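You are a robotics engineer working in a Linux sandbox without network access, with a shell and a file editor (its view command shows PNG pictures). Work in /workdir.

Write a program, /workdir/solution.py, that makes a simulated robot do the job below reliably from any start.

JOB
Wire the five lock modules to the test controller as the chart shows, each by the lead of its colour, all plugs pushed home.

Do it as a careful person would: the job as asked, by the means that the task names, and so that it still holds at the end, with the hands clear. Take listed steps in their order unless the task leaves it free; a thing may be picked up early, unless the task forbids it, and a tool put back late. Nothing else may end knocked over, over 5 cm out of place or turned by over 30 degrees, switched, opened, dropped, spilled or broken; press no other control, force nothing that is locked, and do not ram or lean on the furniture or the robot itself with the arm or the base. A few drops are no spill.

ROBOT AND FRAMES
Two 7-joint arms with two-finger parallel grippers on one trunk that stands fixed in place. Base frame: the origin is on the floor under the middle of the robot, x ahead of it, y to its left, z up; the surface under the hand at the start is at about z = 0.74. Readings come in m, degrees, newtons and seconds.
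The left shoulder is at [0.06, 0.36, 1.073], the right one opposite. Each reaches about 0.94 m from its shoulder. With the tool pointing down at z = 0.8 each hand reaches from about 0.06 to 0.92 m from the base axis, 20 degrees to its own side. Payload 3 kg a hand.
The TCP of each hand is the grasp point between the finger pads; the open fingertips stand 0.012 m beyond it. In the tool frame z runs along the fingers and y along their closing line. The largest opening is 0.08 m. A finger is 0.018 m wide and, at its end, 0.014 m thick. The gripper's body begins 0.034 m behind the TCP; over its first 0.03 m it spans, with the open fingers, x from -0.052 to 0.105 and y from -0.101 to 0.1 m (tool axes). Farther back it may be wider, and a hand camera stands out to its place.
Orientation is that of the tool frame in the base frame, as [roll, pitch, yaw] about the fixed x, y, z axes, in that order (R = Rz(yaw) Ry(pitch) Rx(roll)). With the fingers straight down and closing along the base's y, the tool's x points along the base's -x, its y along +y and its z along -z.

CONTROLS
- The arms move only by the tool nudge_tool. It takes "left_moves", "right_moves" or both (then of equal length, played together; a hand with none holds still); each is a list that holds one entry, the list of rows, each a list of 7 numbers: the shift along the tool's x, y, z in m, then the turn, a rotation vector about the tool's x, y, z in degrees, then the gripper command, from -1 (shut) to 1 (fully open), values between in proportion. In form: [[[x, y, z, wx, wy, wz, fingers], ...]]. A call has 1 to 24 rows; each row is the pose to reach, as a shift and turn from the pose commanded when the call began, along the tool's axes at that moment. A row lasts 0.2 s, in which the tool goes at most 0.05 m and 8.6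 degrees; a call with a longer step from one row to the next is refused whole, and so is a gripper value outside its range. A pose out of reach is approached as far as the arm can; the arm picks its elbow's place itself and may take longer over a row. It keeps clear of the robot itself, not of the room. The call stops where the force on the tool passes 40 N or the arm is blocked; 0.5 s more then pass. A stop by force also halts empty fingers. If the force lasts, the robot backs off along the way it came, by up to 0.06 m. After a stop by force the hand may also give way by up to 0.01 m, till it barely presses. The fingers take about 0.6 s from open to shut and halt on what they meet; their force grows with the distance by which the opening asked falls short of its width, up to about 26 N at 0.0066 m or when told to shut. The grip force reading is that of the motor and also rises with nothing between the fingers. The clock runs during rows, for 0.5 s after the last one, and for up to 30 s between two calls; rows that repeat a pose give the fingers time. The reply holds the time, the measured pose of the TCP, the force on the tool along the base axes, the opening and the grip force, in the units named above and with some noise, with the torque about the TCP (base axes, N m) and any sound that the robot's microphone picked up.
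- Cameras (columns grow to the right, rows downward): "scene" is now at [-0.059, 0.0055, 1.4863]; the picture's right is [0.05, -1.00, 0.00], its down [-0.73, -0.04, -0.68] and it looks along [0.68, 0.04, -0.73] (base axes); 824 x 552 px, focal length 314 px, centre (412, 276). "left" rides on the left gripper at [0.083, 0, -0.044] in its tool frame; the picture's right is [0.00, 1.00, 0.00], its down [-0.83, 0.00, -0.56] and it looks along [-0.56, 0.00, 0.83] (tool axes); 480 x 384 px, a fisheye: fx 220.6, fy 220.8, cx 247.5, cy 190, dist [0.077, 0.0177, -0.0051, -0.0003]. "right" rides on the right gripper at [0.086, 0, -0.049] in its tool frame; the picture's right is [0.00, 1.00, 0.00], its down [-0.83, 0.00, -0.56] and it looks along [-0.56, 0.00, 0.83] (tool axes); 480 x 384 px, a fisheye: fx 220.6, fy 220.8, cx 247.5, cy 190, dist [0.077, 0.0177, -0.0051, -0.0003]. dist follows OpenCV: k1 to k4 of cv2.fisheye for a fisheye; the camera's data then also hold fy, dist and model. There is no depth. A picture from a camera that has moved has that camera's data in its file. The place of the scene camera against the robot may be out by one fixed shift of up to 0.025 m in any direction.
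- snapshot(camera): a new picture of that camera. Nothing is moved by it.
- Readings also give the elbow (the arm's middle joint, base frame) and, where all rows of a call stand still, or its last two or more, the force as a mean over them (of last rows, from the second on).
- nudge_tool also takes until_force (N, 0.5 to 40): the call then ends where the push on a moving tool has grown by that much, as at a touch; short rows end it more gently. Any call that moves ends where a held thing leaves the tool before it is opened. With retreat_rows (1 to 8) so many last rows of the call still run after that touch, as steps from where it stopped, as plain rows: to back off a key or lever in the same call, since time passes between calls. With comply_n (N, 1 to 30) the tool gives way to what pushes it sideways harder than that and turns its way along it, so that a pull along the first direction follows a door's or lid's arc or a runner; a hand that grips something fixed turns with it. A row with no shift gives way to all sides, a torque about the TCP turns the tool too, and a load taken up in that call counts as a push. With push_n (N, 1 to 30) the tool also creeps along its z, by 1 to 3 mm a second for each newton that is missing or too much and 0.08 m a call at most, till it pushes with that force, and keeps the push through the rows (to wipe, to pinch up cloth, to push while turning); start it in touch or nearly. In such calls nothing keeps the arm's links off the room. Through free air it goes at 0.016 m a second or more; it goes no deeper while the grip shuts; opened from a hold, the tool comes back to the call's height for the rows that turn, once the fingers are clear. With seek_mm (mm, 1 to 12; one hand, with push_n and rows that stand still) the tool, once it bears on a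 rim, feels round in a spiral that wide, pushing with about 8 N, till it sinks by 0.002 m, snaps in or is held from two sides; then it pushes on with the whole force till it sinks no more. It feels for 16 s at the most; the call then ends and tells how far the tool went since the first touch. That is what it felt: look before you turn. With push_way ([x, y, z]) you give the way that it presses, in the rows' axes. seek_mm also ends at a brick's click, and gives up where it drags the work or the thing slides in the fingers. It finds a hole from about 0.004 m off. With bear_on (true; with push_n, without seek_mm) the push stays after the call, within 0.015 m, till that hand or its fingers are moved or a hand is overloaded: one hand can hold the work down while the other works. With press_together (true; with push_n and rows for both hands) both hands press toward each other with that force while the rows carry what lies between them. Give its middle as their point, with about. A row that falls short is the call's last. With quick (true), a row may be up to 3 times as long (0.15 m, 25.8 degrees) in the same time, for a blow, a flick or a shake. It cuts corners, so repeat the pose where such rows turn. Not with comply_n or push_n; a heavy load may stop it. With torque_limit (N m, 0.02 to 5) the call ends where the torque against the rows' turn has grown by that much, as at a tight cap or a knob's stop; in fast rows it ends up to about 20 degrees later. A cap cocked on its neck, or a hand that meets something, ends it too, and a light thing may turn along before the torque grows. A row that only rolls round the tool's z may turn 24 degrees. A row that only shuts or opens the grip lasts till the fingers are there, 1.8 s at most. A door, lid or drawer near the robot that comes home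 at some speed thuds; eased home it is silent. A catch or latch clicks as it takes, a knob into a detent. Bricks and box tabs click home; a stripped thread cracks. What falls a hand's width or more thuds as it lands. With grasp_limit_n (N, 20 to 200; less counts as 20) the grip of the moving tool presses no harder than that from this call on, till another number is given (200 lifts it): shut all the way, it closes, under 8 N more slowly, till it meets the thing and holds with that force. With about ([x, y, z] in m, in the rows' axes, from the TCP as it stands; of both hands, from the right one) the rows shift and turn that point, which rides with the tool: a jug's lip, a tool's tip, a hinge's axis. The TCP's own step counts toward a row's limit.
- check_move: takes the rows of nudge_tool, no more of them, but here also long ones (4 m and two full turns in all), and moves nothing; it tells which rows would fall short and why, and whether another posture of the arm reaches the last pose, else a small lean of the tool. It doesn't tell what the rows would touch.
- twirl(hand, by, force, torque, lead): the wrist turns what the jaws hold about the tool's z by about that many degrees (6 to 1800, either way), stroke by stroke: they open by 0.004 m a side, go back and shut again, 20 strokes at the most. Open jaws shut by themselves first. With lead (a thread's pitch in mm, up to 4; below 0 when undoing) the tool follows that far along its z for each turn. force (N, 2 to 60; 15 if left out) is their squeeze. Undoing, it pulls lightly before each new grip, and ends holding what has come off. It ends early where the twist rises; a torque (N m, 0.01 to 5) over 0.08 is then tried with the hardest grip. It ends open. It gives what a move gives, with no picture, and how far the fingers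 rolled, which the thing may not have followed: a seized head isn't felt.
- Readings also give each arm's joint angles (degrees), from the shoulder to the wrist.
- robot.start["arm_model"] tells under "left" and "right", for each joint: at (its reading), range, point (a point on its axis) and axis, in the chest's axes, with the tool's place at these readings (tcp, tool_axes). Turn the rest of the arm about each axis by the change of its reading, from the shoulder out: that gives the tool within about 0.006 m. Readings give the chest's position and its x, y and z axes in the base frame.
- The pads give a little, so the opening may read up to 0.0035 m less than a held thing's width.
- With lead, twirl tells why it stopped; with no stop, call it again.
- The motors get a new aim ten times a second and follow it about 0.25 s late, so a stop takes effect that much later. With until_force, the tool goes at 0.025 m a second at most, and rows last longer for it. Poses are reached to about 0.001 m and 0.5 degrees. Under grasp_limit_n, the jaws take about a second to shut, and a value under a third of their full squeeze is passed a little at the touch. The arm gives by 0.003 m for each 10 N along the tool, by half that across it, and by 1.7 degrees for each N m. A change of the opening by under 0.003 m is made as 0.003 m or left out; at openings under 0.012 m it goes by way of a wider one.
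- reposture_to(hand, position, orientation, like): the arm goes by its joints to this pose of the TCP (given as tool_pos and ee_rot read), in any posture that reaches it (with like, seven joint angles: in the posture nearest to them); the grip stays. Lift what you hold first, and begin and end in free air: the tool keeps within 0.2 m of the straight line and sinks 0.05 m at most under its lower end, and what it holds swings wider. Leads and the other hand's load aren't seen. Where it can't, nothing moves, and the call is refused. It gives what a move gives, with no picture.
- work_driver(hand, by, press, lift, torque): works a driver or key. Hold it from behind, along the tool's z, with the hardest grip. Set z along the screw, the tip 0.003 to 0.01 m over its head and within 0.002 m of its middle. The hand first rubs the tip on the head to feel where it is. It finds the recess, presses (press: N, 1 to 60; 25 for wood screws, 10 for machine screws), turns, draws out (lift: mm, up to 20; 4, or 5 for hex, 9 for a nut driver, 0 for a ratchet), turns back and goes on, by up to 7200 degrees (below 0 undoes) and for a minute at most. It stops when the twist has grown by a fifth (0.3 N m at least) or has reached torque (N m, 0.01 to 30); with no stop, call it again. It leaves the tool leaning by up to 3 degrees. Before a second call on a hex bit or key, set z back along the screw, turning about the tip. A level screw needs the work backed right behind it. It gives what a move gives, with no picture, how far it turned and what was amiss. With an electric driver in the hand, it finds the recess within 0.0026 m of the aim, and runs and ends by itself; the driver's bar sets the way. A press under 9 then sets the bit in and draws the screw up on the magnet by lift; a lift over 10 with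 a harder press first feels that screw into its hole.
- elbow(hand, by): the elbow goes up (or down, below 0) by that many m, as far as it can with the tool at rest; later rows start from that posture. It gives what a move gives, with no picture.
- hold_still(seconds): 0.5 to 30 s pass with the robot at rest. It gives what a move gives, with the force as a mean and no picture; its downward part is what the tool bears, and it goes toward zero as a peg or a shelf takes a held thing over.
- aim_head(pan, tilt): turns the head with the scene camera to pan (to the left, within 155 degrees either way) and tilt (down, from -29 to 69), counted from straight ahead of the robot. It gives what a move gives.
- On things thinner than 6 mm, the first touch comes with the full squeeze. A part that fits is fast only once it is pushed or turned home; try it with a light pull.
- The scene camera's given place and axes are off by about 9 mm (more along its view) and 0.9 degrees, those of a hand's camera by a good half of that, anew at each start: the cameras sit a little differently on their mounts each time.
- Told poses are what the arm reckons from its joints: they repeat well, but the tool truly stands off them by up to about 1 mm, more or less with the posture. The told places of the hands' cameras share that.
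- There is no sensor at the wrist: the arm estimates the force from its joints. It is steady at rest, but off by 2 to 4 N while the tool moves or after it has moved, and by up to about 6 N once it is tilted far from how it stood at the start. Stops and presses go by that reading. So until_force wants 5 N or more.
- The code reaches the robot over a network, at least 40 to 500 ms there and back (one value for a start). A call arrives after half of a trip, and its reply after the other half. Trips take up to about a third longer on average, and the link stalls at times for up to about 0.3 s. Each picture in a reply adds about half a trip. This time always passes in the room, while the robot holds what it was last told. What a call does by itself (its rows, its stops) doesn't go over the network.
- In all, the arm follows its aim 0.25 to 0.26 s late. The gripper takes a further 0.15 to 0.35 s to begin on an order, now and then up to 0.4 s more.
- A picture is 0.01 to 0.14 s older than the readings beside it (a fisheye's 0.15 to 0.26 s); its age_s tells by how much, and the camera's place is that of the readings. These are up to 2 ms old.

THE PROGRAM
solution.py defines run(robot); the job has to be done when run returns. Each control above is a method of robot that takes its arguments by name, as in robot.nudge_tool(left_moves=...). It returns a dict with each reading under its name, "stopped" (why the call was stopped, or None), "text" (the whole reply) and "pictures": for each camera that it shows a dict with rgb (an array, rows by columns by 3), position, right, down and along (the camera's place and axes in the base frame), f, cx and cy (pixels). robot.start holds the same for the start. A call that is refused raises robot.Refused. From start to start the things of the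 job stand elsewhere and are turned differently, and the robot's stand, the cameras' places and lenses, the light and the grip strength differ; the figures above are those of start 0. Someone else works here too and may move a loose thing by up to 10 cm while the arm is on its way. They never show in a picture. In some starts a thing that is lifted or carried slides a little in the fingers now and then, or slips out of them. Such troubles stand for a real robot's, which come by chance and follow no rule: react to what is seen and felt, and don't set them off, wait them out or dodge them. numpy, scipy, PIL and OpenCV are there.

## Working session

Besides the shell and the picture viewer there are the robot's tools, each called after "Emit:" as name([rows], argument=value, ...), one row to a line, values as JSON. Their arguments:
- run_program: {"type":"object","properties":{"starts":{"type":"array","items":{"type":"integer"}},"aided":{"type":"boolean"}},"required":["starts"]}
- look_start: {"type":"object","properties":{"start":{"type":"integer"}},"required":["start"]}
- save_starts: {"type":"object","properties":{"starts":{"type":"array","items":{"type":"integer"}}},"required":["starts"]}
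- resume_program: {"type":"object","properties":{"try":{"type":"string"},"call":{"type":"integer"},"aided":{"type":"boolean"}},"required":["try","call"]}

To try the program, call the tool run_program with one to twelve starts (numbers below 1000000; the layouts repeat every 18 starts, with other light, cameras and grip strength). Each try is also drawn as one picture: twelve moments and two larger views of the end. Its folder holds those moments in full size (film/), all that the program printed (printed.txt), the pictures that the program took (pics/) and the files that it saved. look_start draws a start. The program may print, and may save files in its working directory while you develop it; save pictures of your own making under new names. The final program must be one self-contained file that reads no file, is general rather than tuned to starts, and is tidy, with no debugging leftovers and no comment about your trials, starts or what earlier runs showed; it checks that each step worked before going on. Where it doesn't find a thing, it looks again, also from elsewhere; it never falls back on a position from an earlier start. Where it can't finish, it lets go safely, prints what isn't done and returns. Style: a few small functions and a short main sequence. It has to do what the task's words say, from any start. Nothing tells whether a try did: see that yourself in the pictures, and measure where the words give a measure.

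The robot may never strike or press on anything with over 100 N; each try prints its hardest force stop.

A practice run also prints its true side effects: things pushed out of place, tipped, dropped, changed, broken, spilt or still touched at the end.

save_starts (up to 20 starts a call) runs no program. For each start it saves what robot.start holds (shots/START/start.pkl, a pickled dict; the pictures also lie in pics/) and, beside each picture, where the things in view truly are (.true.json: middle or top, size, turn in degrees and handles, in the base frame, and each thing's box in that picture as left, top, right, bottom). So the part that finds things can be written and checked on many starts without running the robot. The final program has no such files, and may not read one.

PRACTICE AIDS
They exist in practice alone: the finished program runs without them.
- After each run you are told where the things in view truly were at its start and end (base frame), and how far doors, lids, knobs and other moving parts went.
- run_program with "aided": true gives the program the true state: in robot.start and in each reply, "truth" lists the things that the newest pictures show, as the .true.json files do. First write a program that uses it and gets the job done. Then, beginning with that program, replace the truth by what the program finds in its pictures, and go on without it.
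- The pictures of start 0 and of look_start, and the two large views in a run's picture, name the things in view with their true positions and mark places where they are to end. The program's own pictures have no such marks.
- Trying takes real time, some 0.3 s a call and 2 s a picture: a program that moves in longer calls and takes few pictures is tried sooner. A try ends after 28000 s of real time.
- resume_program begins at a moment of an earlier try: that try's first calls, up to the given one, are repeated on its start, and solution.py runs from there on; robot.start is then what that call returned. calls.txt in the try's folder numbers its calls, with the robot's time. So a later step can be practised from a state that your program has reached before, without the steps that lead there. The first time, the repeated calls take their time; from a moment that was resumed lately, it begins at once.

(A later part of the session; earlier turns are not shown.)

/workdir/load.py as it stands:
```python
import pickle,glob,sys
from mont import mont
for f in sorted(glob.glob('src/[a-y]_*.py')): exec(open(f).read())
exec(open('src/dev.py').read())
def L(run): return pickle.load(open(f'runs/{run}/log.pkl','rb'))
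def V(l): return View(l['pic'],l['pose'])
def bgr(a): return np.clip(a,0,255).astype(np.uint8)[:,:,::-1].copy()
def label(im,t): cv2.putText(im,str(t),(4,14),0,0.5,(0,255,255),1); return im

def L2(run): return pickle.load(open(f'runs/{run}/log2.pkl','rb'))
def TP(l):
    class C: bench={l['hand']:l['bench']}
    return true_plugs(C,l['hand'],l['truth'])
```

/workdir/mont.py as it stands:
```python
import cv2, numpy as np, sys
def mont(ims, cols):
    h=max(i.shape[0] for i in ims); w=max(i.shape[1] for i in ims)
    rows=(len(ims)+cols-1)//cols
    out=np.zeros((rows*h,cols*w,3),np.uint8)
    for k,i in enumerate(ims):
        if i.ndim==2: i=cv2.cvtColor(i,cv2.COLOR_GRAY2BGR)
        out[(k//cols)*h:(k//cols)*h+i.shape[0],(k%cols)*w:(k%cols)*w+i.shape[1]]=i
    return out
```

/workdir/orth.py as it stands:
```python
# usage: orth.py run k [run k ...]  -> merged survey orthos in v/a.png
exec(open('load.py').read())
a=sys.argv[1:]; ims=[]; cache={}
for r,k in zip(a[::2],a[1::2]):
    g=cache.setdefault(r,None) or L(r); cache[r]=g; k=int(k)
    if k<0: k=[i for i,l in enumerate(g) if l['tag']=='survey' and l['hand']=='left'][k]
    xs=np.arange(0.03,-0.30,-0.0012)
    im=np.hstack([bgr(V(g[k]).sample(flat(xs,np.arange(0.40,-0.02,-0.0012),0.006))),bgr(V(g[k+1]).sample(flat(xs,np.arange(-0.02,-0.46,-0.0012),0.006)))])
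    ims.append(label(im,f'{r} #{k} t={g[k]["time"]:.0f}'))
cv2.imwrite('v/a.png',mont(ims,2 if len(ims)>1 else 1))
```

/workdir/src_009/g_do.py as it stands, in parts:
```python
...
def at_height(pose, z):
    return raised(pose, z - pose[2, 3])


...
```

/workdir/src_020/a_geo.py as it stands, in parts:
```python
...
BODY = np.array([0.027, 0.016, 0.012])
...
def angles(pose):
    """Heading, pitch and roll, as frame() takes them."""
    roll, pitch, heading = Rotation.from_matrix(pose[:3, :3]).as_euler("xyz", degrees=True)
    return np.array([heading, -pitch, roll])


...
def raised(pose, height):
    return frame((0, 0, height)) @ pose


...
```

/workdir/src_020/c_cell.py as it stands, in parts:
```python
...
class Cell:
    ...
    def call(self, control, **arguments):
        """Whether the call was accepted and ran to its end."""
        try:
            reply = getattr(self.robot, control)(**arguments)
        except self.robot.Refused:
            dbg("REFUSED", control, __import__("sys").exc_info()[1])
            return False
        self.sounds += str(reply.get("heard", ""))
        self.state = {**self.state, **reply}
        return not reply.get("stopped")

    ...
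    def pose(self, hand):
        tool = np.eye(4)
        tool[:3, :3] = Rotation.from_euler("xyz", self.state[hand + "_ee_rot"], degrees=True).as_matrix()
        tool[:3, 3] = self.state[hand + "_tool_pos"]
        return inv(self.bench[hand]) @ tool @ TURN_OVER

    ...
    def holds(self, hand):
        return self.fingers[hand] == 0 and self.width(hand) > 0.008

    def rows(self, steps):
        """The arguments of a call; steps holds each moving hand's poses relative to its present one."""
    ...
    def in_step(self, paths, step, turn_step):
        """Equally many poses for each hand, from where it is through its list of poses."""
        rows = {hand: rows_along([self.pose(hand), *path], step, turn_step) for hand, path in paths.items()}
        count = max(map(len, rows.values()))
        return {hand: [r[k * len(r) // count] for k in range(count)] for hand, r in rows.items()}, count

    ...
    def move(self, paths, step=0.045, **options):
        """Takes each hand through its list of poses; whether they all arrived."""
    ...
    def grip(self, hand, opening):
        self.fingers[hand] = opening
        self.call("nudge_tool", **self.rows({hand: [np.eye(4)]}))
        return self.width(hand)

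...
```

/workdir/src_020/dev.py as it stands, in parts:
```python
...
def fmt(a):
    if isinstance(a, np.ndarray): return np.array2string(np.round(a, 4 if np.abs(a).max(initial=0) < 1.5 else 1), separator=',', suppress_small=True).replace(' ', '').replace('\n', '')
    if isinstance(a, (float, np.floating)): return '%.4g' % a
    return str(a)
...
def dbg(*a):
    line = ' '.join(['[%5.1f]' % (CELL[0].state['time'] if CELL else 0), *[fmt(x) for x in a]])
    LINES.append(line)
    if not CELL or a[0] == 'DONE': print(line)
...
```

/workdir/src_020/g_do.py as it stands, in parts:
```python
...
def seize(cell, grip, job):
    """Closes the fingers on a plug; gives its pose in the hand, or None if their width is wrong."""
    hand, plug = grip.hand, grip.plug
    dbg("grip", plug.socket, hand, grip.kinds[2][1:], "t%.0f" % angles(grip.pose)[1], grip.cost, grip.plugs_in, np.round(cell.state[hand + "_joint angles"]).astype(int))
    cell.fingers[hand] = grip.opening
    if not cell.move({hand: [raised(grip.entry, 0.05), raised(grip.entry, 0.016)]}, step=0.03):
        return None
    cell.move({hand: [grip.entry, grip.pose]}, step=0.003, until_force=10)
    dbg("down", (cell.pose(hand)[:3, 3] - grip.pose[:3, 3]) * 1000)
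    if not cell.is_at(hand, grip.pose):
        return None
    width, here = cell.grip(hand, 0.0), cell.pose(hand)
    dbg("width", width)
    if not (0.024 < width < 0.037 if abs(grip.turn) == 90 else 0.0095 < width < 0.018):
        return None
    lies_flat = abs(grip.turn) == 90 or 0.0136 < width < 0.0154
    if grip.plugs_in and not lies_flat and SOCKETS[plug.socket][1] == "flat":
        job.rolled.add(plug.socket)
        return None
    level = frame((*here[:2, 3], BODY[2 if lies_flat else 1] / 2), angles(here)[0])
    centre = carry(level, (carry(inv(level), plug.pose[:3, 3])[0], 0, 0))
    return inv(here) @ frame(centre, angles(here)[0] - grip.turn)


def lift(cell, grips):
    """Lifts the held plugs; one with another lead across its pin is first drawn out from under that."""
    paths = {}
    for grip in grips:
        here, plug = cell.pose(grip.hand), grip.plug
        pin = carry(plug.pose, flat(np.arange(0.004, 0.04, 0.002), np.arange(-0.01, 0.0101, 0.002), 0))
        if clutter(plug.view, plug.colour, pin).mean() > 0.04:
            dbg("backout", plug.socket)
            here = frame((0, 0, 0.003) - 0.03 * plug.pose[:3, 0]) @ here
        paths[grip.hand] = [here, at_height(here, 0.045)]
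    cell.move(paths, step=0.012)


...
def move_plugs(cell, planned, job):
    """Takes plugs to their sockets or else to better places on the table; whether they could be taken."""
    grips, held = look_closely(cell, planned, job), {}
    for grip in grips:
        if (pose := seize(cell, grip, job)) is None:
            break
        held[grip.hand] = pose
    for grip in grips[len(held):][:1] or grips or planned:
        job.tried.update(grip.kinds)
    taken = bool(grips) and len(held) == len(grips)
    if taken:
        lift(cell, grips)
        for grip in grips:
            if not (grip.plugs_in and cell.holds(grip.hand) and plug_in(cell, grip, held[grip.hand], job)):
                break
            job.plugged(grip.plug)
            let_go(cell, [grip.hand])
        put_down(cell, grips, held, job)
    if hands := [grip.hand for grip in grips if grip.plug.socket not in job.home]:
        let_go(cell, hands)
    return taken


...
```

```bash
cd /workdir && grep -H "passed its limit\|blocked" runs/01[3-9]_*/log.txt runs/020_*/log.txt | cut -c1-170; python3 - <<'E'
p='src/g_do.py'; s=open(p).read()
s=s.replace("""        return None
    width, here = cell.grip(hand, 0.0), cell.pose(hand)
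""","""        return None
    if abs(grip.turn) == 90:
        cell.grip(hand, BODY[0] + 0.003)
    width, here = cell.grip(hand, 0.0), cell.pose(hand)
""")
s=s.replace('''def lift(cell, grips):
    """Lifts the held plugs; one with another lead across its pin is first drawn out from under that."""
''','''def lower(cell, poses):
    cell.move({hand: [raised(pose, 0.001)] for hand, pose in poses.items()}, step=0.003, until_force=8)


def lift(cell, grips):
    """Lifts the held plugs; one with another lead across its pin is first drawn out from under that.
    If one is caught or slips out, they are set down again; whether they are up."""
''')
s=s.replace("""    cell.move(paths, step=0.012)
""","""    if cell.move(paths, step=0.012, until_force=20):
        return True
    dbg("lift failed")
    lower(cell, {grip.hand: at_height(cell.pose(grip.hand), grip.pose[2, 3]) for grip in grips if cell.holds(grip.hand)})
    return False
""")
s=s.replace("""        return False
    cell.move({hand: [raised(pose, 0.001)] for hand, pose in poses.items()}, step=0.003, until_force=8)
    return True
""","""        return False
    lower(cell, poses)
    return True
""")
s=s.replace("""    if taken:
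        lift(cell, grips)
        for grip""","""    if taken and lift(cell, grips):
        for grip""")
open(p,'w').write(s)
p='src/c_cell.py'; s=open(p).read()
s=s.replace("count = max(map(len, rows.values()))","count = max(map(len, rows.values()), default=0)")
open(p,'w').write(s)
E
diff src_020/g_do.py src/g_do.py; sh build.sh
```

```text
runs/014_start14/log.txt:[183.8]    call 120 nudge_tool stopped in row 2 (left hand): the force on the tool passed its limit at 55 N (the readings are from after the   []
44a45,46
>     if abs(grip.turn) == 90:
>         cell.grip(hand, BODY[0] + 0.003)
57a60,63
> def lower(cell, poses):
>     cell.move({hand: [raised(pose, 0.001)] for hand, pose in poses.items()}, step=0.003, until_force=8)
> 
> 
59c65,66
<     """Lifts the held plugs; one with another lead across its pin is first drawn out from under that."""
---
>     """Lifts the held plugs; one with another lead across its pin is first drawn out from under that.
>     If one is caught or slips out, they are set down again; whether they are up."""
68c75,79
<     cell.move(paths, step=0.012)
---
>     if cell.move(paths, step=0.012, until_force=20):
>         return True
>     dbg("lift failed")
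>     lower(cell, {grip.hand: at_height(cell.pose(grip.hand), grip.pose[2, 3]) for grip in grips if cell.holds(grip.hand)})
>     return False
77c88
<     cell.move({hand: [raised(pose, 0.001)] for hand, pose in poses.items()}, step=0.003, until_force=8)
---
>     lower(cell, poses)
164,165c175
<     if taken:
<         lift(cell, grips)
---
>     if taken and lift(cell, grips):
```

Emit:
run_program(starts=[48,49,51,53,38,46,55,57,58,63,68,70], aided=true)

```text
start 48: the program ran to its end; ended at 414 s after 233 calls; force stops 0; side effects: none; picture: runs/028_start48/film.png
truly, at the start (base frame, m): white lead middle [0.634, -0.102, 0.742]; white plug middle [0.627, 0.158, 0.746], turned 1.0 degrees; white plug middle [0.637, -0.363, 0.746], turned -179.0 degrees; red lead middle [0.543, -0.05, 0.742]; red plug middle [0.543, 0.21, 0.746], turned 0.0 degrees; red plug middle [0.54, -0.311, 0.746], turned 180.0 degrees; blue lead middle [0.7, -0.064, 0.742]; blue plug middle [0.693, 0.196, 0.746], turned 1.0 degrees; blue plug middle [0.703, -0.325, 0.746], turned -179.0 degrees; green lead middle [0.598, 0.004, 0.742]; green plug middle [0.613, 0.266, 0.746], turned -3.0 degrees; green plug middle [0.58, -0.258, 0.746], turned 177.0 degrees; yellow lead middle [0.658, 0.003, 0.742]; yellow plug middle [0.652, 0.264, 0.746], turned 1.0 degrees; yellow plug middle [0.66, -0.257, 0.746], turned -179.0 degrees
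truly, at the end (base frame, m): white lead middle [0.649, 0.066, 0.763]; white plug middle [0.73, 0.235, 0.776], turned -89.0 degrees; white plug middle [0.73, 0.03, 0.775], turned -89.0 degrees; red lead middle [0.604, -0.052, 0.756]; red plug middle [0.731, 0.072, 0.776], turned -90.0 degrees; red plug middle [0.731, -0.17, 0.776], turned -90.0 degrees; blue lead middle [0.636, 0.009, 0.759]; blue plug middle [0.73, 0.146, 0.776], turned -89.0 degrees; blue plug middle [0.73, -0.054, 0.776], turned -90.0 degrees; green lead middle [0.641, -0.104, 0.759]; green plug middle [0.733, -0.096, 0.776], turned -90.0 degrees; green plug middle [0.733, -0.253, 0.776], turned -91.0 degrees; yellow lead middle [0.637, -0.156, 0.757]; yellow plug middle [0.731, -0.012, 0.776], turned -90.0 degrees; yellow plug middle [0.731, -0.336, 0.776], turned -90.0 degrees; wiring chart middle [0.986, 0.012, 0.923], turned -103.0 degrees
[412.7] DONE 10 []

start 49: the program ran to its end; ended at 378 s after 248 calls; force stops 0; side effects: none; picture: runs/028_start49/film.png
truly, at the start (base frame, m): white lead middle [0.525, 0.06, 0.742]; white plug middle [0.524, 0.32, 0.746], turned 0.0 degrees; white plug middle [0.522, -0.201, 0.746], turned 180.0 degrees; red lead middle [0.467, -0.008, 0.742]; red plug middle [0.454, 0.253, 0.746], turned 3.0 degrees; red plug middle [0.478, -0.268, 0.746], turned -177.0 degrees; blue lead middle [0.59, 0.06, 0.743]; blue plug middle [0.558, 0.316, 0.746], turned 16.0 degrees; blue plug middle [0.601, -0.2, 0.746], turned -176.0 degrees; green lead middle [0.484, 0.202, 0.743]; green plug middle [0.475, 0.464, 0.746], turned 0.0 degrees; green plug middle [0.546, -0.048, 0.75], turned -149.0 degrees; yellow lead middle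 [0.558, 0.127, 0.742]; yellow plug middle [0.573, 0.388, 0.746], turned -4.0 degrees; yellow plug middle [0.539, -0.133, 0.746], turned 176.0 degrees; wiring chart middle [0.868, 0.104, 0.923], turned -87.0 degrees
truly, at the end (base frame, m): white lead middle [0.546, 0.22, 0.758]; white plug middle [0.63, 0.386, 0.776], turned -89.0 degrees; white plug middle [0.63, 0.18, 0.776], turned -89.0 degrees; red lead middle [0.504, 0.098, 0.755]; red plug middle [0.631, 0.222, 0.776], turned -90.0 degrees; red plug middle [0.631, -0.02, 0.776], turned -90.0 degrees; blue lead middle [0.533, 0.15, 0.755]; blue plug middle [0.63, 0.296, 0.776], turned -89.0 degrees; blue plug middle [0.63, 0.096, 0.775], turned -91.0 degrees; green lead middle [0.556, 0.046, 0.76]; green plug middle [0.633, 0.054, 0.776], turned -90.0 degrees; green plug middle [0.633, -0.103, 0.776], turned -91.0 degrees; yellow lead middle [0.538, -0.001, 0.752]; yellow plug middle [0.631, 0.138, 0.776], turned -90.0 degrees; yellow plug middle [0.631, -0.186, 0.776], turned -90.0 degrees; wiring chart middle [0.868, 0.104, 0.923], turned -87.0 degrees
[376.6] DONE 10 []

start 51: the program ran to its end; ended at 434 s after 247 calls; force stops 0; side effects: none; picture: runs/028_start51/film.png
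truly, at the start (base frame, m): white lead middle [0.63, -0.162, 0.742]; white plug middle [0.601, 0.097, 0.746], turned 6.0 degrees; white plug middle [0.655, -0.421, 0.746], turned -174.0 degrees; red lead middle [0.553, -0.143, 0.742]; red plug middle [0.498, 0.11, 0.746], turned 10.0 degrees; red plug middle [0.592, -0.401, 0.746], turned -169.0 degrees; blue lead middle [0.686, -0.094, 0.742]; blue plug middle [0.692, 0.166, 0.746], turned -2.0 degrees; blue plug middle [0.683, -0.355, 0.746], turned -180.0 degrees; green lead middle [0.534, -0.025, 0.743]; green plug middle [0.551, 0.234, 0.746], turned 1.0 degrees; green plug middle [0.509, -0.286, 0.746], turned 176.0 degrees; yellow lead middle [0.669, 0.014, 0.742]; yellow plug middle [0.674, 0.275, 0.746], turned -1.0 degrees; yellow plug middle [0.662, -0.247, 0.746], turned 179.0 degrees
truly, at the end (base frame, m): white lead middle [0.604, 0.116, 0.755]; white plug middle [0.73, 0.236, 0.776], turned -90.0 degrees; white plug middle [0.73, 0.03, 0.776], turned -90.0 degrees; red lead middle [0.613, -0.073, 0.756]; red plug middle [0.731, 0.072, 0.775], turned -90.0 degrees; red plug middle [0.731, -0.17, 0.776], turned -90.0 degrees; blue lead middle [0.606, 0.068, 0.754]; blue plug middle [0.73, 0.146, 0.776], turned -90.0 degrees; blue plug middle [0.73, -0.054, 0.776], turned -91.0 degrees; green lead middle [0.605, -0.147, 0.756]; green plug middle [0.733, -0.096, 0.776], turned -90.0 degrees; green plug middle [0.733, -0.253, 0.776], turned -90.0 degrees; yellow lead middle [0.62, -0.169, 0.754]; yellow plug middle [0.731, -0.012, 0.776], turned -90.0 degrees; yellow plug middle [0.731, -0.336, 0.776], turned -90.0 degrees; wiring chart middle [0.973, -0.081, 0.923], turned -92.0 degrees
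[432.6] DONE 10 []

start 53: the program ran to its end; ended at 460 s after 256 calls; force stops 0; side effects: none; picture: runs/028_start53/film.png
truly, at the start (base frame, m): white lead middle [0.626, -0.136, 0.742]; white plug middle [0.62, 0.124, 0.746], turned 1.0 degrees; white plug middle [0.629, -0.396, 0.746], turned -179.0 degrees; red lead middle [0.52, -0.032, 0.742]; red plug middle [0.505, 0.228, 0.746], turned 3.0 degrees; red plug middle [0.53, -0.293, 0.746], turned -177.0 degrees; blue lead middle [0.705, -0.064, 0.742]; blue plug middle [0.707, 0.197, 0.746], turned -1.0 degrees; blue plug middle [0.7, -0.324, 0.746], turned 179.0 degrees; green lead middle [0.572, -0.043, 0.742]; green plug middle [0.555, 0.219, 0.746], turned 3.0 degrees; green plug middle [0.586, -0.306, 0.746], turned -177.0 degrees; yellow lead middle [0.655, 0.043, 0.742]; yellow plug middle [0.649, 0.303, 0.746], turned 1.0 degrees; yellow plug middle [0.658, -0.218, 0.746], turned -179.0 degrees
truly, at the end (base frame, m): white lead middle [0.61, 0.097, 0.756]; white plug middle [0.73, 0.235, 0.775], turned -89.0 degrees; white plug middle [0.73, 0.03, 0.776], turned -90.0 degrees; red lead middle [0.603, -0.052, 0.758]; red plug middle [0.731, 0.072, 0.776], turned -90.0 degrees; red plug middle [0.731, -0.17, 0.776], turned -90.0 degrees; blue lead middle [0.601, 0.051, 0.754]; blue plug middle [0.73, 0.146, 0.776], turned -90.0 degrees; blue plug middle [0.73, -0.055, 0.776], turned -89.0 degrees; green lead middle [0.6, -0.153, 0.755]; green plug middle [0.733, -0.096, 0.776], turned -90.0 degrees; green plug middle [0.733, -0.253, 0.776], turned -90.0 degrees; yellow lead middle [0.62, -0.17, 0.755]; yellow plug middle [0.731, -0.012, 0.776], turned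 -90.0 degrees; yellow plug middle [0.731, -0.336, 0.776], turned -90.0 degrees; wiring chart middle [0.983, -0.06, 0.923], turned -88.0 degrees
[459.1] DONE 10 []

start 38: the program ran to its end; ended at 393 s after 219 calls; force stops 0; side effects: none; picture: runs/028_start38/film.png
truly, at the start (base frame, m): white lead middle [0.562, -0.204, 0.742]; white plug middle [0.548, 0.056, 0.746], turned 3.0 degrees; white plug middle [0.573, -0.465, 0.746], turned -177.0 degrees; red lead middle [0.472, -0.04, 0.742]; red plug middle [0.433, 0.213, 0.746], turned 22.0 degrees; red plug middle [0.466, -0.299, 0.746], turned 178.0 degrees; blue lead middle [0.643, -0.092, 0.742]; blue plug middle [0.646, 0.168, 0.746], turned -1.0 degrees; blue plug middle [0.638, -0.353, 0.746], turned 179.0 degrees; green lead middle [0.506, 0.046, 0.742]; green plug middle [0.482, 0.308, 0.746], turned 5.0 degrees; green plug middle [0.527, -0.217, 0.746], turned -175.0 degrees; yellow lead middle [0.575, -0.023, 0.742]; yellow plug middle [0.545, 0.236, 0.746], turned 6.0 degrees; yellow plug middle [0.602, -0.282, 0.746], turned -174.0 degrees
truly, at the end (base frame, m): white lead middle [0.583, 0.024, 0.756]; white plug middle [0.68, 0.185, 0.776], turned -89.0 degrees; white plug middle [0.68, -0.02, 0.776], turned -90.0 degrees; red lead middle [0.554, -0.101, 0.756]; red plug middle [0.681, 0.022, 0.776], turned -90.0 degrees; red plug middle [0.681, -0.22, 0.776], turned -90.0 degrees; blue lead middle [0.57, -0.042, 0.754]; blue plug middle [0.68, 0.095, 0.776], turned -89.0 degrees; blue plug middle [0.68, -0.104, 0.775], turned -91.0 degrees; green lead middle [0.57, -0.168, 0.757]; green plug middle [0.683, -0.146, 0.776], turned -90.0 degrees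; green plug middle [0.683, -0.303, 0.776], turned -90.0 degrees; yellow lead middle [0.57, -0.221, 0.754]; yellow plug middle [0.681, -0.062, 0.776], turned -90.0 degrees; yellow plug middle [0.681, -0.386, 0.776], turned -90.0 degrees; wiring chart middle [0.908, -0.211, 0.923], turned -91.0 degrees
[391.2] DONE 10 []

start 46: the program ran to its end; ended at 334 s after 220 calls; force stops 0; side effects: none; picture: runs/028_start46/film.png
truly, at the start (base frame, m): white lead middle [0.498, -0.036, 0.742]; white plug middle [0.501, 0.224, 0.746], turned -1.0 degrees; white plug middle [0.493, -0.295, 0.746], turned 177.0 degrees; red lead middle [0.419, 0.017, 0.742]; red plug middle [0.433, 0.277, 0.746], turned -3.0 degrees; red plug middle [0.401, -0.243, 0.746], turned 177.0 degrees; blue lead middle [0.562, -0.015, 0.742]; blue plug middle [0.577, 0.245, 0.746], turned -4.0 degrees; blue plug middle [0.544, -0.275, 0.746], turned 176.0 degrees; green lead middle [0.476, 0.064, 0.742]; green plug middle [0.493, 0.327, 0.746], turned -6.0 degrees; green plug middle [0.458, -0.198, 0.746], turned 176.0 degrees; yellow lead middle [0.525, 0.138, 0.744]; yellow plug middle [0.545, 0.397, 0.746], turned -6.0 degrees; yellow plug middle [0.488, -0.118, 0.748], turned 165.0 degrees; wiring chart middle [0.874, -0.028, 0.923], turned -78.0 degrees
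truly, at the end (base frame, m): white lead middle [0.509, 0.203, 0.752]; white plug middle [0.631, 0.336, 0.776], turned -90.0 degrees; white plug middle [0.63, 0.13, 0.775], turned -89.0 degrees; red lead middle [0.504, 0.049, 0.757]; red plug middle [0.631, 0.172, 0.776], turned -90.0 degrees; red plug middle [0.631, -0.07, 0.775], turned -90.0 degrees; blue lead middle [0.508, 0.114, 0.754]; blue plug middle [0.63, 0.246, 0.776], turned -90.0 degrees; blue plug middle [0.63, 0.046, 0.776], turned -90.0 degrees; green lead middle [0.498, -0.06, 0.755]; green plug middle [0.633, 0.004, 0.776], turned -90.0 degrees; green plug middle [0.633, -0.153, 0.776], turned -90.0 degrees; yellow lead middle [0.52, -0.072, 0.755]; yellow plug middle [0.631, 0.088, 0.776], turned -90.0 degrees; yellow plug middle [0.631, -0.236, 0.776], turned -90.0 degrees; wiring chart middle [0.874, -0.028, 0.923], turned -78.0 degrees
[332.6] DONE 10 []

start 55: the program ran to its end; ended at 391 s after 261 calls; force stops 0; side effects: none; picture: runs/028_start55/film.png
truly, at the start (base frame, m): white lead middle [0.455, -0.038, 0.742]; white plug middle [0.451, 0.223, 0.746], turned 1.0 degrees; white plug middle [0.456, -0.298, 0.746], turned -179.0 degrees; red lead middle [0.391, -0.031, 0.742]; red plug middle [0.374, 0.23, 0.746], turned 3.0 degrees; red plug middle [0.405, -0.291, 0.746], turned -176.0 degrees; blue lead middle [0.538, -0.011, 0.742]; blue plug middle [0.534, 0.25, 0.746], turned 0.0 degrees; blue plug middle [0.537, -0.271, 0.746], turned -180.0 degrees; green lead middle [0.434, 0.061, 0.742]; green plug middle [0.439, 0.324, 0.746], turned -4.0 degrees; green plug middle [0.428, -0.202, 0.746], turned 179.0 degrees; yellow lead middle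 [0.501, 0.093, 0.742]; yellow plug middle [0.51, 0.353, 0.746], turned -2.0 degrees; yellow plug middle [0.488, -0.168, 0.746], turned 178.0 degrees; wiring chart middle [0.824, 0.002, 0.923], turned -93.0 degrees
truly, at the end (base frame, m): white lead middle [0.48, 0.176, 0.759]; white plug middle [0.58, 0.336, 0.776], turned -89.0 degrees; white plug middle [0.58, 0.129, 0.775], turned -88.0 degrees; red lead middle [0.453, 0.052, 0.756]; red plug middle [0.581, 0.172, 0.776], turned -90.0 degrees; red plug middle [0.58, -0.07, 0.775], turned -90.0 degrees; blue lead middle [0.492, 0.106, 0.772]; blue plug middle [0.58, 0.245, 0.776], turned -89.0 degrees; blue plug middle [0.58, 0.046, 0.776], turned -90.0 degrees; green lead middle [0.487, -0.006, 0.771]; green plug middle [0.583, 0.004, 0.776], turned -90.0 degrees; green plug middle [0.583, -0.153, 0.776], turned -90.0 degrees; yellow lead middle [0.497, -0.049, 0.765]; yellow plug middle [0.581, 0.088, 0.776], turned -90.0 degrees; yellow plug middle [0.58, -0.235, 0.776], turned -94.0 degrees; wiring chart middle [0.824, 0.002, 0.923], turned -93.0 degrees
[390.4] DONE 10 []

start 57: the program ran to its end; ended at 389 s after 250 calls; force stops 0; side effects: none; picture: runs/028_start57/film.png
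truly, at the start (base frame, m): white lead middle [0.462, -0.034, 0.743]; white plug middle [0.473, 0.226, 0.746], turned -3.0 degrees; white plug middle [0.445, -0.293, 0.746], turned 178.0 degrees; red lead middle [0.421, 0.08, 0.742]; red plug middle [0.463, 0.334, 0.746], turned -1.0 degrees; red plug middle [0.375, -0.174, 0.746], turned 170.0 degrees; blue lead middle [0.535, 0.007, 0.742]; blue plug middle [0.548, 0.267, 0.746], turned -3.0 degrees; blue plug middle [0.519, -0.253, 0.746], turned 177.0 degrees; green lead middle [0.419, -0.021, 0.743]; green plug middle [0.433, 0.242, 0.746], turned -3.0 degrees; green plug middle [0.402, -0.282, 0.746], turned -179.0 degrees; yellow lead middle [0.449, 0.042, 0.743]; yellow plug middle [0.507, 0.294, 0.746], turned -10.0 degrees; yellow plug middle [0.436, -0.214, 0.746], turned -170.0 degrees; wiring chart middle [0.82, -0.045, 0.923], turned -85.0 degrees
truly, at the end (base frame, m): white lead middle [0.518, 0.163, 0.758]; white plug middle [0.58, 0.336, 0.776], turned -89.0 degrees; white plug middle [0.58, 0.13, 0.776], turned -90.0 degrees; red lead middle [0.455, 0.047, 0.755]; red plug middle [0.581, 0.172, 0.776], turned -90.0 degrees; red plug middle [0.581, -0.07, 0.776], turned -90.0 degrees; blue lead middle [0.485, 0.11, 0.754]; blue plug middle [0.58, 0.246, 0.776], turned -89.0 degrees; blue plug middle [0.58, 0.046, 0.776], turned -90.0 degrees; green lead middle [0.449, -0.056, 0.754]; green plug middle [0.583, 0.004, 0.776], turned -90.0 degrees; green plug middle [0.583, -0.153, 0.776], turned -90.0 degrees; yellow lead middle [0.517, -0.033, 0.762]; yellow plug middle [0.581, 0.088, 0.776], turned -90.0 degrees; yellow plug middle [0.581, -0.236, 0.776], turned -91.0 degrees; wiring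 chart middle [0.82, -0.045, 0.923], turned -85.0 degrees
[387.9] DONE 10 []

start 58: the program ran to its end; ended at 393 s after 236 calls; force stops 0; side effects: none; picture: runs/028_start58/film.png
truly, at the start (base frame, m): white lead middle [0.459, -0.063, 0.742]; white plug middle [0.448, 0.197, 0.746], turned 2.0 degrees; white plug middle [0.466, -0.323, 0.746], turned -178.0 degrees; red lead middle [0.398, -0.068, 0.742]; red plug middle [0.385, 0.193, 0.746], turned 3.0 degrees; red plug middle [0.409, -0.328, 0.746], turned -177.0 degrees; blue lead middle [0.555, -0.039, 0.742]; blue plug middle [0.555, 0.221, 0.746], turned 0.0 degrees; blue plug middle [0.553, -0.3, 0.746], turned 180.0 degrees; green lead middle [0.42, 0.154, 0.742]; green plug middle [0.422, 0.417, 0.746], turned -1.0 degrees; green plug middle [0.414, -0.109, 0.746], turned 179.0 degrees; yellow lead middle [0.514, 0.004, 0.742]; yellow plug middle [0.521, 0.264, 0.746], turned -2.0 degrees; yellow plug middle [0.503, -0.257, 0.746], turned 178.0 degrees; wiring chart middle [0.795, -0.048, 0.923], turned -88.0 degrees
truly, at the end (base frame, m): white lead middle [0.468, 0.142, 0.754]; white plug middle [0.58, 0.286, 0.776], turned -90.0 degrees; white plug middle [0.58, 0.08, 0.776], turned -89.0 degrees; red lead middle [0.458, 0.016, 0.756]; red plug middle [0.581, 0.122, 0.776], turned -90.0 degrees; red plug middle [0.581, -0.12, 0.776], turned -90.0 degrees; blue lead middle [0.459, 0.081, 0.756]; blue plug middle [0.58, 0.196, 0.776], turned -91.0 degrees; blue plug middle [0.58, -0.004, 0.775], turned -91.0 degrees; green lead middle [0.456, -0.092, 0.754]; green plug middle [0.583, -0.046, 0.776], turned -90.0 degrees; green plug middle [0.582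, -0.203, 0.776], turned -90.0 degrees; yellow lead middle [0.47, -0.118, 0.754]; yellow plug middle [0.581, 0.038, 0.776], turned -90.0 degrees; yellow plug middle [0.581, -0.286, 0.776], turned -90.0 degrees; wiring chart middle [0.795, -0.048, 0.923], turned -88.0 degrees
[391.9] DONE 10 []

start 63: the program ran to its end; ended at 404 s after 263 calls; force stops 0; side effects: none; picture: runs/028_start63/film.png
truly, at the start (base frame, m): white lead middle [0.493, -0.227, 0.743]; white plug middle [0.463, 0.03, 0.746], turned 9.0 degrees; white plug middle [0.523, -0.485, 0.746], turned -171.0 degrees; red lead middle [0.43, -0.232, 0.742]; red plug middle [0.387, 0.025, 0.746], turned 9.0 degrees; red plug middle [0.469, -0.49, 0.746], turned -171.0 degrees; blue lead middle [0.546, -0.126, 0.742]; blue plug middle [0.546, 0.134, 0.746], turned 0.0 degrees; blue plug middle [0.542, -0.387, 0.746], turned 180.0 degrees; green lead middle [0.452, -0.012, 0.742]; green plug middle [0.464, 0.251, 0.746], turned -2.0 degrees; green plug middle [0.453, -0.274, 0.746], turned -173.0 degrees; yellow lead middle [0.461, -0.079, 0.744]; yellow plug middle [0.43, 0.163, 0.746], turned 31.0 degrees; yellow plug middle [0.481, -0.332, 0.746], turned -163.0 degrees; wiring chart middle [0.808, -0.115, 0.923], turned -86.0 degrees
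truly, at the end (base frame, m): white lead middle [0.507, 0.012, 0.759]; white plug middle [0.58, 0.185, 0.776], turned -89.0 degrees; white plug middle [0.58, -0.02, 0.776], turned -89.0 degrees; red lead middle [0.454, -0.101, 0.755]; red plug middle [0.581, 0.022, 0.776], turned -90.0 degrees; red plug middle [0.581, -0.22, 0.776], turned -90.0 degrees; blue lead middle [0.478, -0.043, 0.755]; blue plug middle [0.58, 0.095, 0.776], turned -87.0 degrees; blue plug middle [0.58, -0.104, 0.776], turned -90.0 degrees; green lead middle [0.503, -0.16, 0.757]; green plug middle [0.583, -0.146, 0.776], turned -91.0 degrees; green plug middle [0.583, -0.303, 0.776], turned -90.0 degrees; yellow lead middle [0.509, -0.183, 0.759]; yellow plug middle [0.58, -0.062, 0.775], turned -90.0 degrees; yellow plug middle [0.581, -0.386, 0.776], turned -91.0 degrees; wiring chart middle [0.808, -0.115, 0.923], turned -86.0 degrees
[402.9] DONE 10 []

start 68: the program ran to its end; ended at 457 s after 262 calls; force stops 5, the hardest at 58 N; side effects: none; picture: runs/028_start68/film.png
truly, at the start (base frame, m): white lead middle [0.484, -0.146, 0.743]; white plug middle [0.464, 0.112, 0.746], turned 5.0 degrees; white plug middle [0.496, -0.403, 0.746], turned -180.0 degrees; red lead middle [0.435, -0.159, 0.745]; red plug middle [0.451, 0.09, 0.746], turned 16.0 degrees; red plug middle [0.4, -0.414, 0.746], turned 180.0 degrees; blue lead middle [0.528, -0.105, 0.742]; blue plug middle [0.52, 0.156, 0.746], turned 2.0 degrees; blue plug middle [0.533, -0.365, 0.746], turned -178.0 degrees; green lead middle [0.403, 0.022, 0.742]; green plug middle [0.375, 0.282, 0.746], turned 6.0 degrees; green plug middle [0.429, -0.237, 0.746], turned -179.0 degrees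; yellow lead middle [0.477, 0.012, 0.744]; yellow plug middle [0.474, 0.273, 0.746], turned 0.0 degrees; yellow plug middle [0.456, -0.246, 0.746], turned 168.0 degrees; wiring chart middle [0.855, 0.021, 0.923], turned -98.0 degrees
truly, at the end (base frame, m): white lead middle [0.505, 0.077, 0.773]; white plug middle [0.58, 0.235, 0.776], turned -88.0 degrees; white plug middle [0.58, 0.03, 0.775], turned -89.0 degrees; red lead middle [0.454, -0.054, 0.755]; red plug middle [0.581, 0.072, 0.775], turned -90.0 degrees; red plug middle [0.581, -0.17, 0.776], turned -90.0 degrees; blue lead middle [0.498, 0.07, 0.765]; blue plug middle [0.58, 0.145, 0.776], turned -86.0 degrees; blue plug middle [0.576, -0.05, 0.777], turned -100.0 degrees; green lead middle [0.447, -0.175, 0.755]; green plug middle [0.583, -0.096, 0.776], turned -89.0 degrees; green plug middle [0.583, -0.253, 0.776], turned -90.0 degrees; yellow lead middle [0.526, -0.117, 0.767]; yellow plug middle [0.58, -0.011, 0.776], turned -93.0 degrees; yellow plug middle [0.58, -0.335, 0.776], turned -93.0 degrees; wiring chart middle [0.855, 0.021, 0.923], turned -98.0 degrees
[456.0] DONE 10 []

start 70: the program ran to its end; ended at 420 s after 248 calls; force stops 0; side effects: none; picture: runs/028_start70/film.png
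truly, at the start (base frame, m): white lead middle [0.669, -0.115, 0.743]; white plug middle [0.655, 0.145, 0.746], turned 3.0 degrees; white plug middle [0.68, -0.376, 0.746], turned -177.0 degrees; red lead middle [0.502, -0.056, 0.742]; red plug middle [0.483, 0.204, 0.746], turned 4.0 degrees; red plug middle [0.517, -0.316, 0.746], turned -176.0 degrees; blue lead middle [0.593, -0.03, 0.742]; blue plug middle [0.576, 0.23, 0.746], turned 3.0 degrees; blue plug middle [0.605, -0.291, 0.746], turned -177.0 degrees; green lead middle [0.539, 0.135, 0.742]; green plug middle [0.538, 0.398, 0.746], turned 0.0 degrees; green plug middle [0.537, -0.128, 0.746], turned -180.0 degrees; yellow lead middle [0.621, 0.081, 0.742]; yellow plug middle [0.622, 0.341, 0.746], turned -2.0 degrees; yellow plug middle [0.641, -0.179, 0.746], turned -168.0 degrees; wiring chart middle [0.89, 0.053, 0.923], turned -88.0 degrees
truly, at the end (base frame, m): white lead middle [0.56, 0.15, 0.754]; white plug middle [0.68, 0.286, 0.776], turned -90.0 degrees; white plug middle [0.68, 0.08, 0.776], turned -90.0 degrees; red lead middle [0.557, -0.016, 0.756]; red plug middle [0.681, 0.122, 0.776], turned -90.0 degrees; red plug middle [0.681, -0.12, 0.776], turned -90.0 degrees; blue lead middle [0.556, 0.083, 0.757]; blue plug middle [0.68, 0.196, 0.776], turned 90.0 degrees; blue plug middle [0.68, -0.004, 0.776], turned 90.0 degrees; green lead middle [0.557, -0.088, 0.755]; green plug middle [0.683, -0.046, 0.776], turned -90.0 degrees; green plug middle [0.683, -0.203, 0.776], turned -90.0 degrees; yellow lead middle [0.571, -0.113, 0.756]; yellow plug middle [0.681, 0.038, 0.776], turned -90.0 degrees; yellow plug middle [0.68, -0.286, 0.775], turned -91.0 degrees; wiring chart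 middle [0.89, 0.053, 0.923], turned -88.0 degrees
[418.8] DONE 10 []
```

```bash
cd /workdir && for s in 68 55 70; do python3 brief.py 028_start$s; done; grep -B6 -A6 "passed its limit" runs/028_start68/log.txt | cut -c1-200
```

```text
028_start68
 unw-l unw-r
 31 #10 J4:r(90,0)t-0 w27 lay -148,-350,8 h-89
 55 #13 KEYPAD:l(-90,0)t-0 w27 lay -148,179,6 h89
 79 #16 KEYPAD(2.4 0.8 -2.0 h-0 p-9) KEYPAD:l w15 J4:r w15 held(2.3 0.7 -2.2 h-0 p-8) OK OK
134 #22 J2:r(180,0)t-0 w15 lay -126,-400,7 h-89
159 #25 FINGER:l(0,0.024)t12 c2.1 w15 J2:r w15 bo fit z-1.0 p-0 tipz -2.5 OK OK
213 #31 POWER:r(0,0.024)t12 c1.0 w15 J3:l w15 OK OK
266 #37 J1:r(0,-0.012)t12 w16 bo !167 row 4 : the held thing left the tool;  [] lay -125,86,60 h108
296 #40 J1:l(180,0)t-0 c2.7 w15 bo lay -126,130,9 h82 !184 row 10 : the force on the tool passed its limit at 44 N  !185 row 2 : the force on the tool passed its limit at 52 N ( unw-l !186 reposture_to stopped : the force on the tool passed its  !187 row 2 : the force on the tool passed its limit at 50 N ( unw-r !190 row 4 : the force on the tool passed its limit at 47 N (
327 #43 MOTOR:r w15 J1:l(0,0.036)t12 c1.3 w15 bo OK OK unw-l unw-r
393 #49 DOOR:r w15 J5:l w15 OK OK unw-l unw-r
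456 #55 DONE 10 []
028_start55
 unw-l unw-r
 34 #10 J4:r(90,0)t12 w27 lay -126,-439,6 h-90
 56 #13 KEYPAD:l(-90,0)t-0 w27 lay -127,79,7 h90
 78 #16 J3!BAD KEYPAD:l w15 J4:r w15 OK OK
128 #22 J3:l(-90,0)t-0 w27 lay -126,289,6 h90
147 #25 POWER:r(90,0)t-0 w27 lay -148,-230,6 h-89
166 #28 POWER:r w15 J3:l w15 OK OK
212 #34 FINGER:l(0,0.024)t12 w15 J2:r w15 OK OK
259 #40 DOOR:r w15 J5:l w15 OK OK
306 #46 MOTOR:r w15 J1:l w15 !218 row 8 : the held thing left the tool;  [] lay -149,150,7 h85 unw-l
344 #50 MOTOR:r(0,0.012)t12 c2.3 w15 J1:l w15 bo OK OK
390 #56 DONE 10 []
028_start70
 22 #10 FINGER:l(-90,0)t12 w27 lay -148,99,7 h89
 47 #13 J2:r(90,0)t12 w27 lay -126,-419,6 h-87
 72 #16 FINGER:l w15 J2:r w15 bo OK OK
129 #22 POWER:r(90,0)t12 w27 lay -126,-230,7 h-90
154 #25 J3:l(-90,0)t-0 w27 lay -127,289,7 h90
178 #28 J4:r(90,0)t-0 w27 lay -126,-329,7 h-90
202 #31 POWER:r c1.9 w15 J3:l w15 bo OK held(2.7 0.0 -1.5 h-0 p-6) OK
256 #37 KEYPAD!BAD KEYPAD:l(0,-0.012)t12 w15 J4:r w15 bo OK OK
313 #43 DOOR:r w15 J5:l w15 bo OK OK
367 #49 MOTOR:r w15 J1:l w15 OK OK
419 #55 DONE 10 []
[299.6] close #42 J1 1.25 (3.6 1.2 1.0 h-2 p-5)
[299.6] grip J1 left (180, 0) t-0 2.663 False [32,16,5,140,-2,21,-13]
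[304.6] down [-0.472,-0.3289,-0.7852]
[305.7] width 0.015
[305.7] backout J1
[313.5] lay [-0.1268,0.1303,0.0091] [82.6,0.,0.3]
[317.1]    call 184 nudge_tool stopped in row 10 (left hand): the force on the tool passed its limit at 44 N (the readings are from after the  []
[319.7]    call 185 nudge_tool stopped in row 2 (left hand): the force on the tool passed its limit at 52 N (the readings are from after the   []
[320.8] unwind left [21,5,8,135,-4,47,0]
[320.8]    call 186 reposture_to stopped (left hand): the force on the tool passed its limit at 58 N (the readings are from after the stop); th  []
[321.9]    call 187 nudge_tool stopped in row 2 (left hand): the force on the tool passed its limit at 50 N (the readings are from after the   []
[324.3] unwind right [0,-6,6,128,2,73,5]
[325.6]    call 190 nudge_tool stopped in row 4 (left hand): the force on the tool passed its limit at 47 N (the readings are from after the   []
[327.0] survey #43  J1:-120,129,80/1.0 MOTOR:-193,-387,-96/1.2 J5:-217,291,97/1.2 DOOR:-153,-213,-101/1.1 in 6 min 1.00
[332.2] close #45 MOTOR 1.43 (-0.2 0.8 -0.1 h-0 p-0)
[332.2] close #46 J1 1.22 (-1.8 -0.9 2.0 h6 p-0)
[332.2] grip MOTOR right (0, 0) t12 0.2104 True [-21,-3,14,167,-11,16,100]
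[340.4] down [0.2951,-0.5051,-0.0359]
[341.8] width 0.015
```

View /workdir/runs/028_start68/film.png

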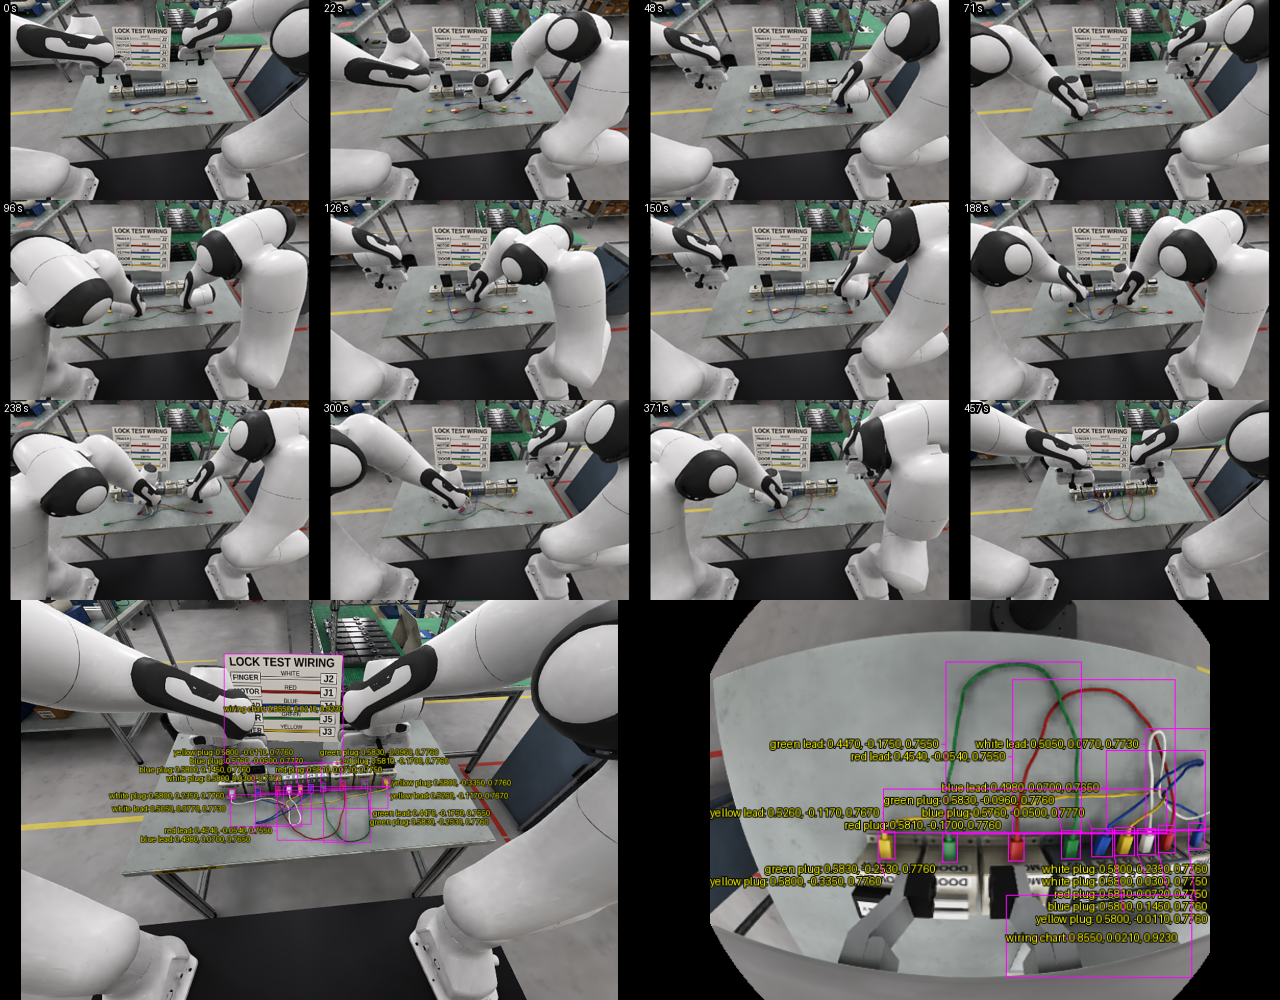

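```bash
cd /workdir && cat raw.py; python3 - <<'E'
exec(open('load.py').read())
g=L('028_start68')
ims=[]
for k in (39,40,42,43,44,46):
    l=g[k]; ims.append(label(bgr(l['pic']['rgb']),f"#{k} {l['hand']} {l['tag']} t={l['time']:.0f}"))
    print(k,l['hand'],fmt(l['grip'][:3,3]),fmt(angles(l['grip'])),l['width'])
cv2.imwrite('v/b.png',mont(ims,3))
E
python3 orth.py 028_start68 37 028_start68 40 028_start68 49 028_start68 55; sed -n 172,193p runs/028_start68/calls.txt
```

```text
# usage: raw.py run k,k,.. [run ...] -> raw pictures (turned upright)
exec(open('load.py').read())
a=sys.argv[1:]; ims=[]
for r,ks in zip(a[::2],a[1::2]):
    g=L(r)
    for k in map(int,ks.split(',')): ims.append(label(bgr(g[k]['pic']['rgb'][::-1,::-1]),f'{r} #{k} {g[k]["hand"]} t={g[k]["time"]:.0f}'))
cv2.imwrite('v/a.png',mont(ims,3))
39 right [-0.1425,0.0774,0.0992] [130.5,4.,-0.3] 0.0247
40 left [-0.1004,0.1818,0.2101] [-0.1,-15.2,-0.1] 0.024
42 left [-0.135,0.0657,0.1004] [-51.4,4.,0.2] 0.024
43 left [-0.0976,0.1695,0.194] [-9.9,-9.4,1.8] 0.0362
44 right [-0.1263,-0.2831,0.2531] [0.1,-15.6,-0.3] 0.024
46 left [-0.1224,0.1261,0.1017] [80.,3.9,0.4] 0.024
172 296.6 s snapshot
173 299.6 s nudge_tool
174 300.0 s snapshot
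175 302.5 s nudge_tool
176 304.6 s nudge_tool
177 305.7 s nudge_tool
178 308.6 s nudge_tool
179 309.1 s check_move
180 311.6 s nudge_tool
181 313.5 s nudge_tool
182 315.7 s nudge_tool
183 317.1 s nudge_tool
184 319.7 s nudge_tool
185 320.8 s nudge_tool
186 321.9 s reposture_to
187 323.0 s nudge_tool
188 324.3 s nudge_tool
189 325.6 s reposture_to
190 327.0 s nudge_tool
191 327.4 s snapshot
192 328.0 s snapshot
193 332.2 s nudge_tool
```

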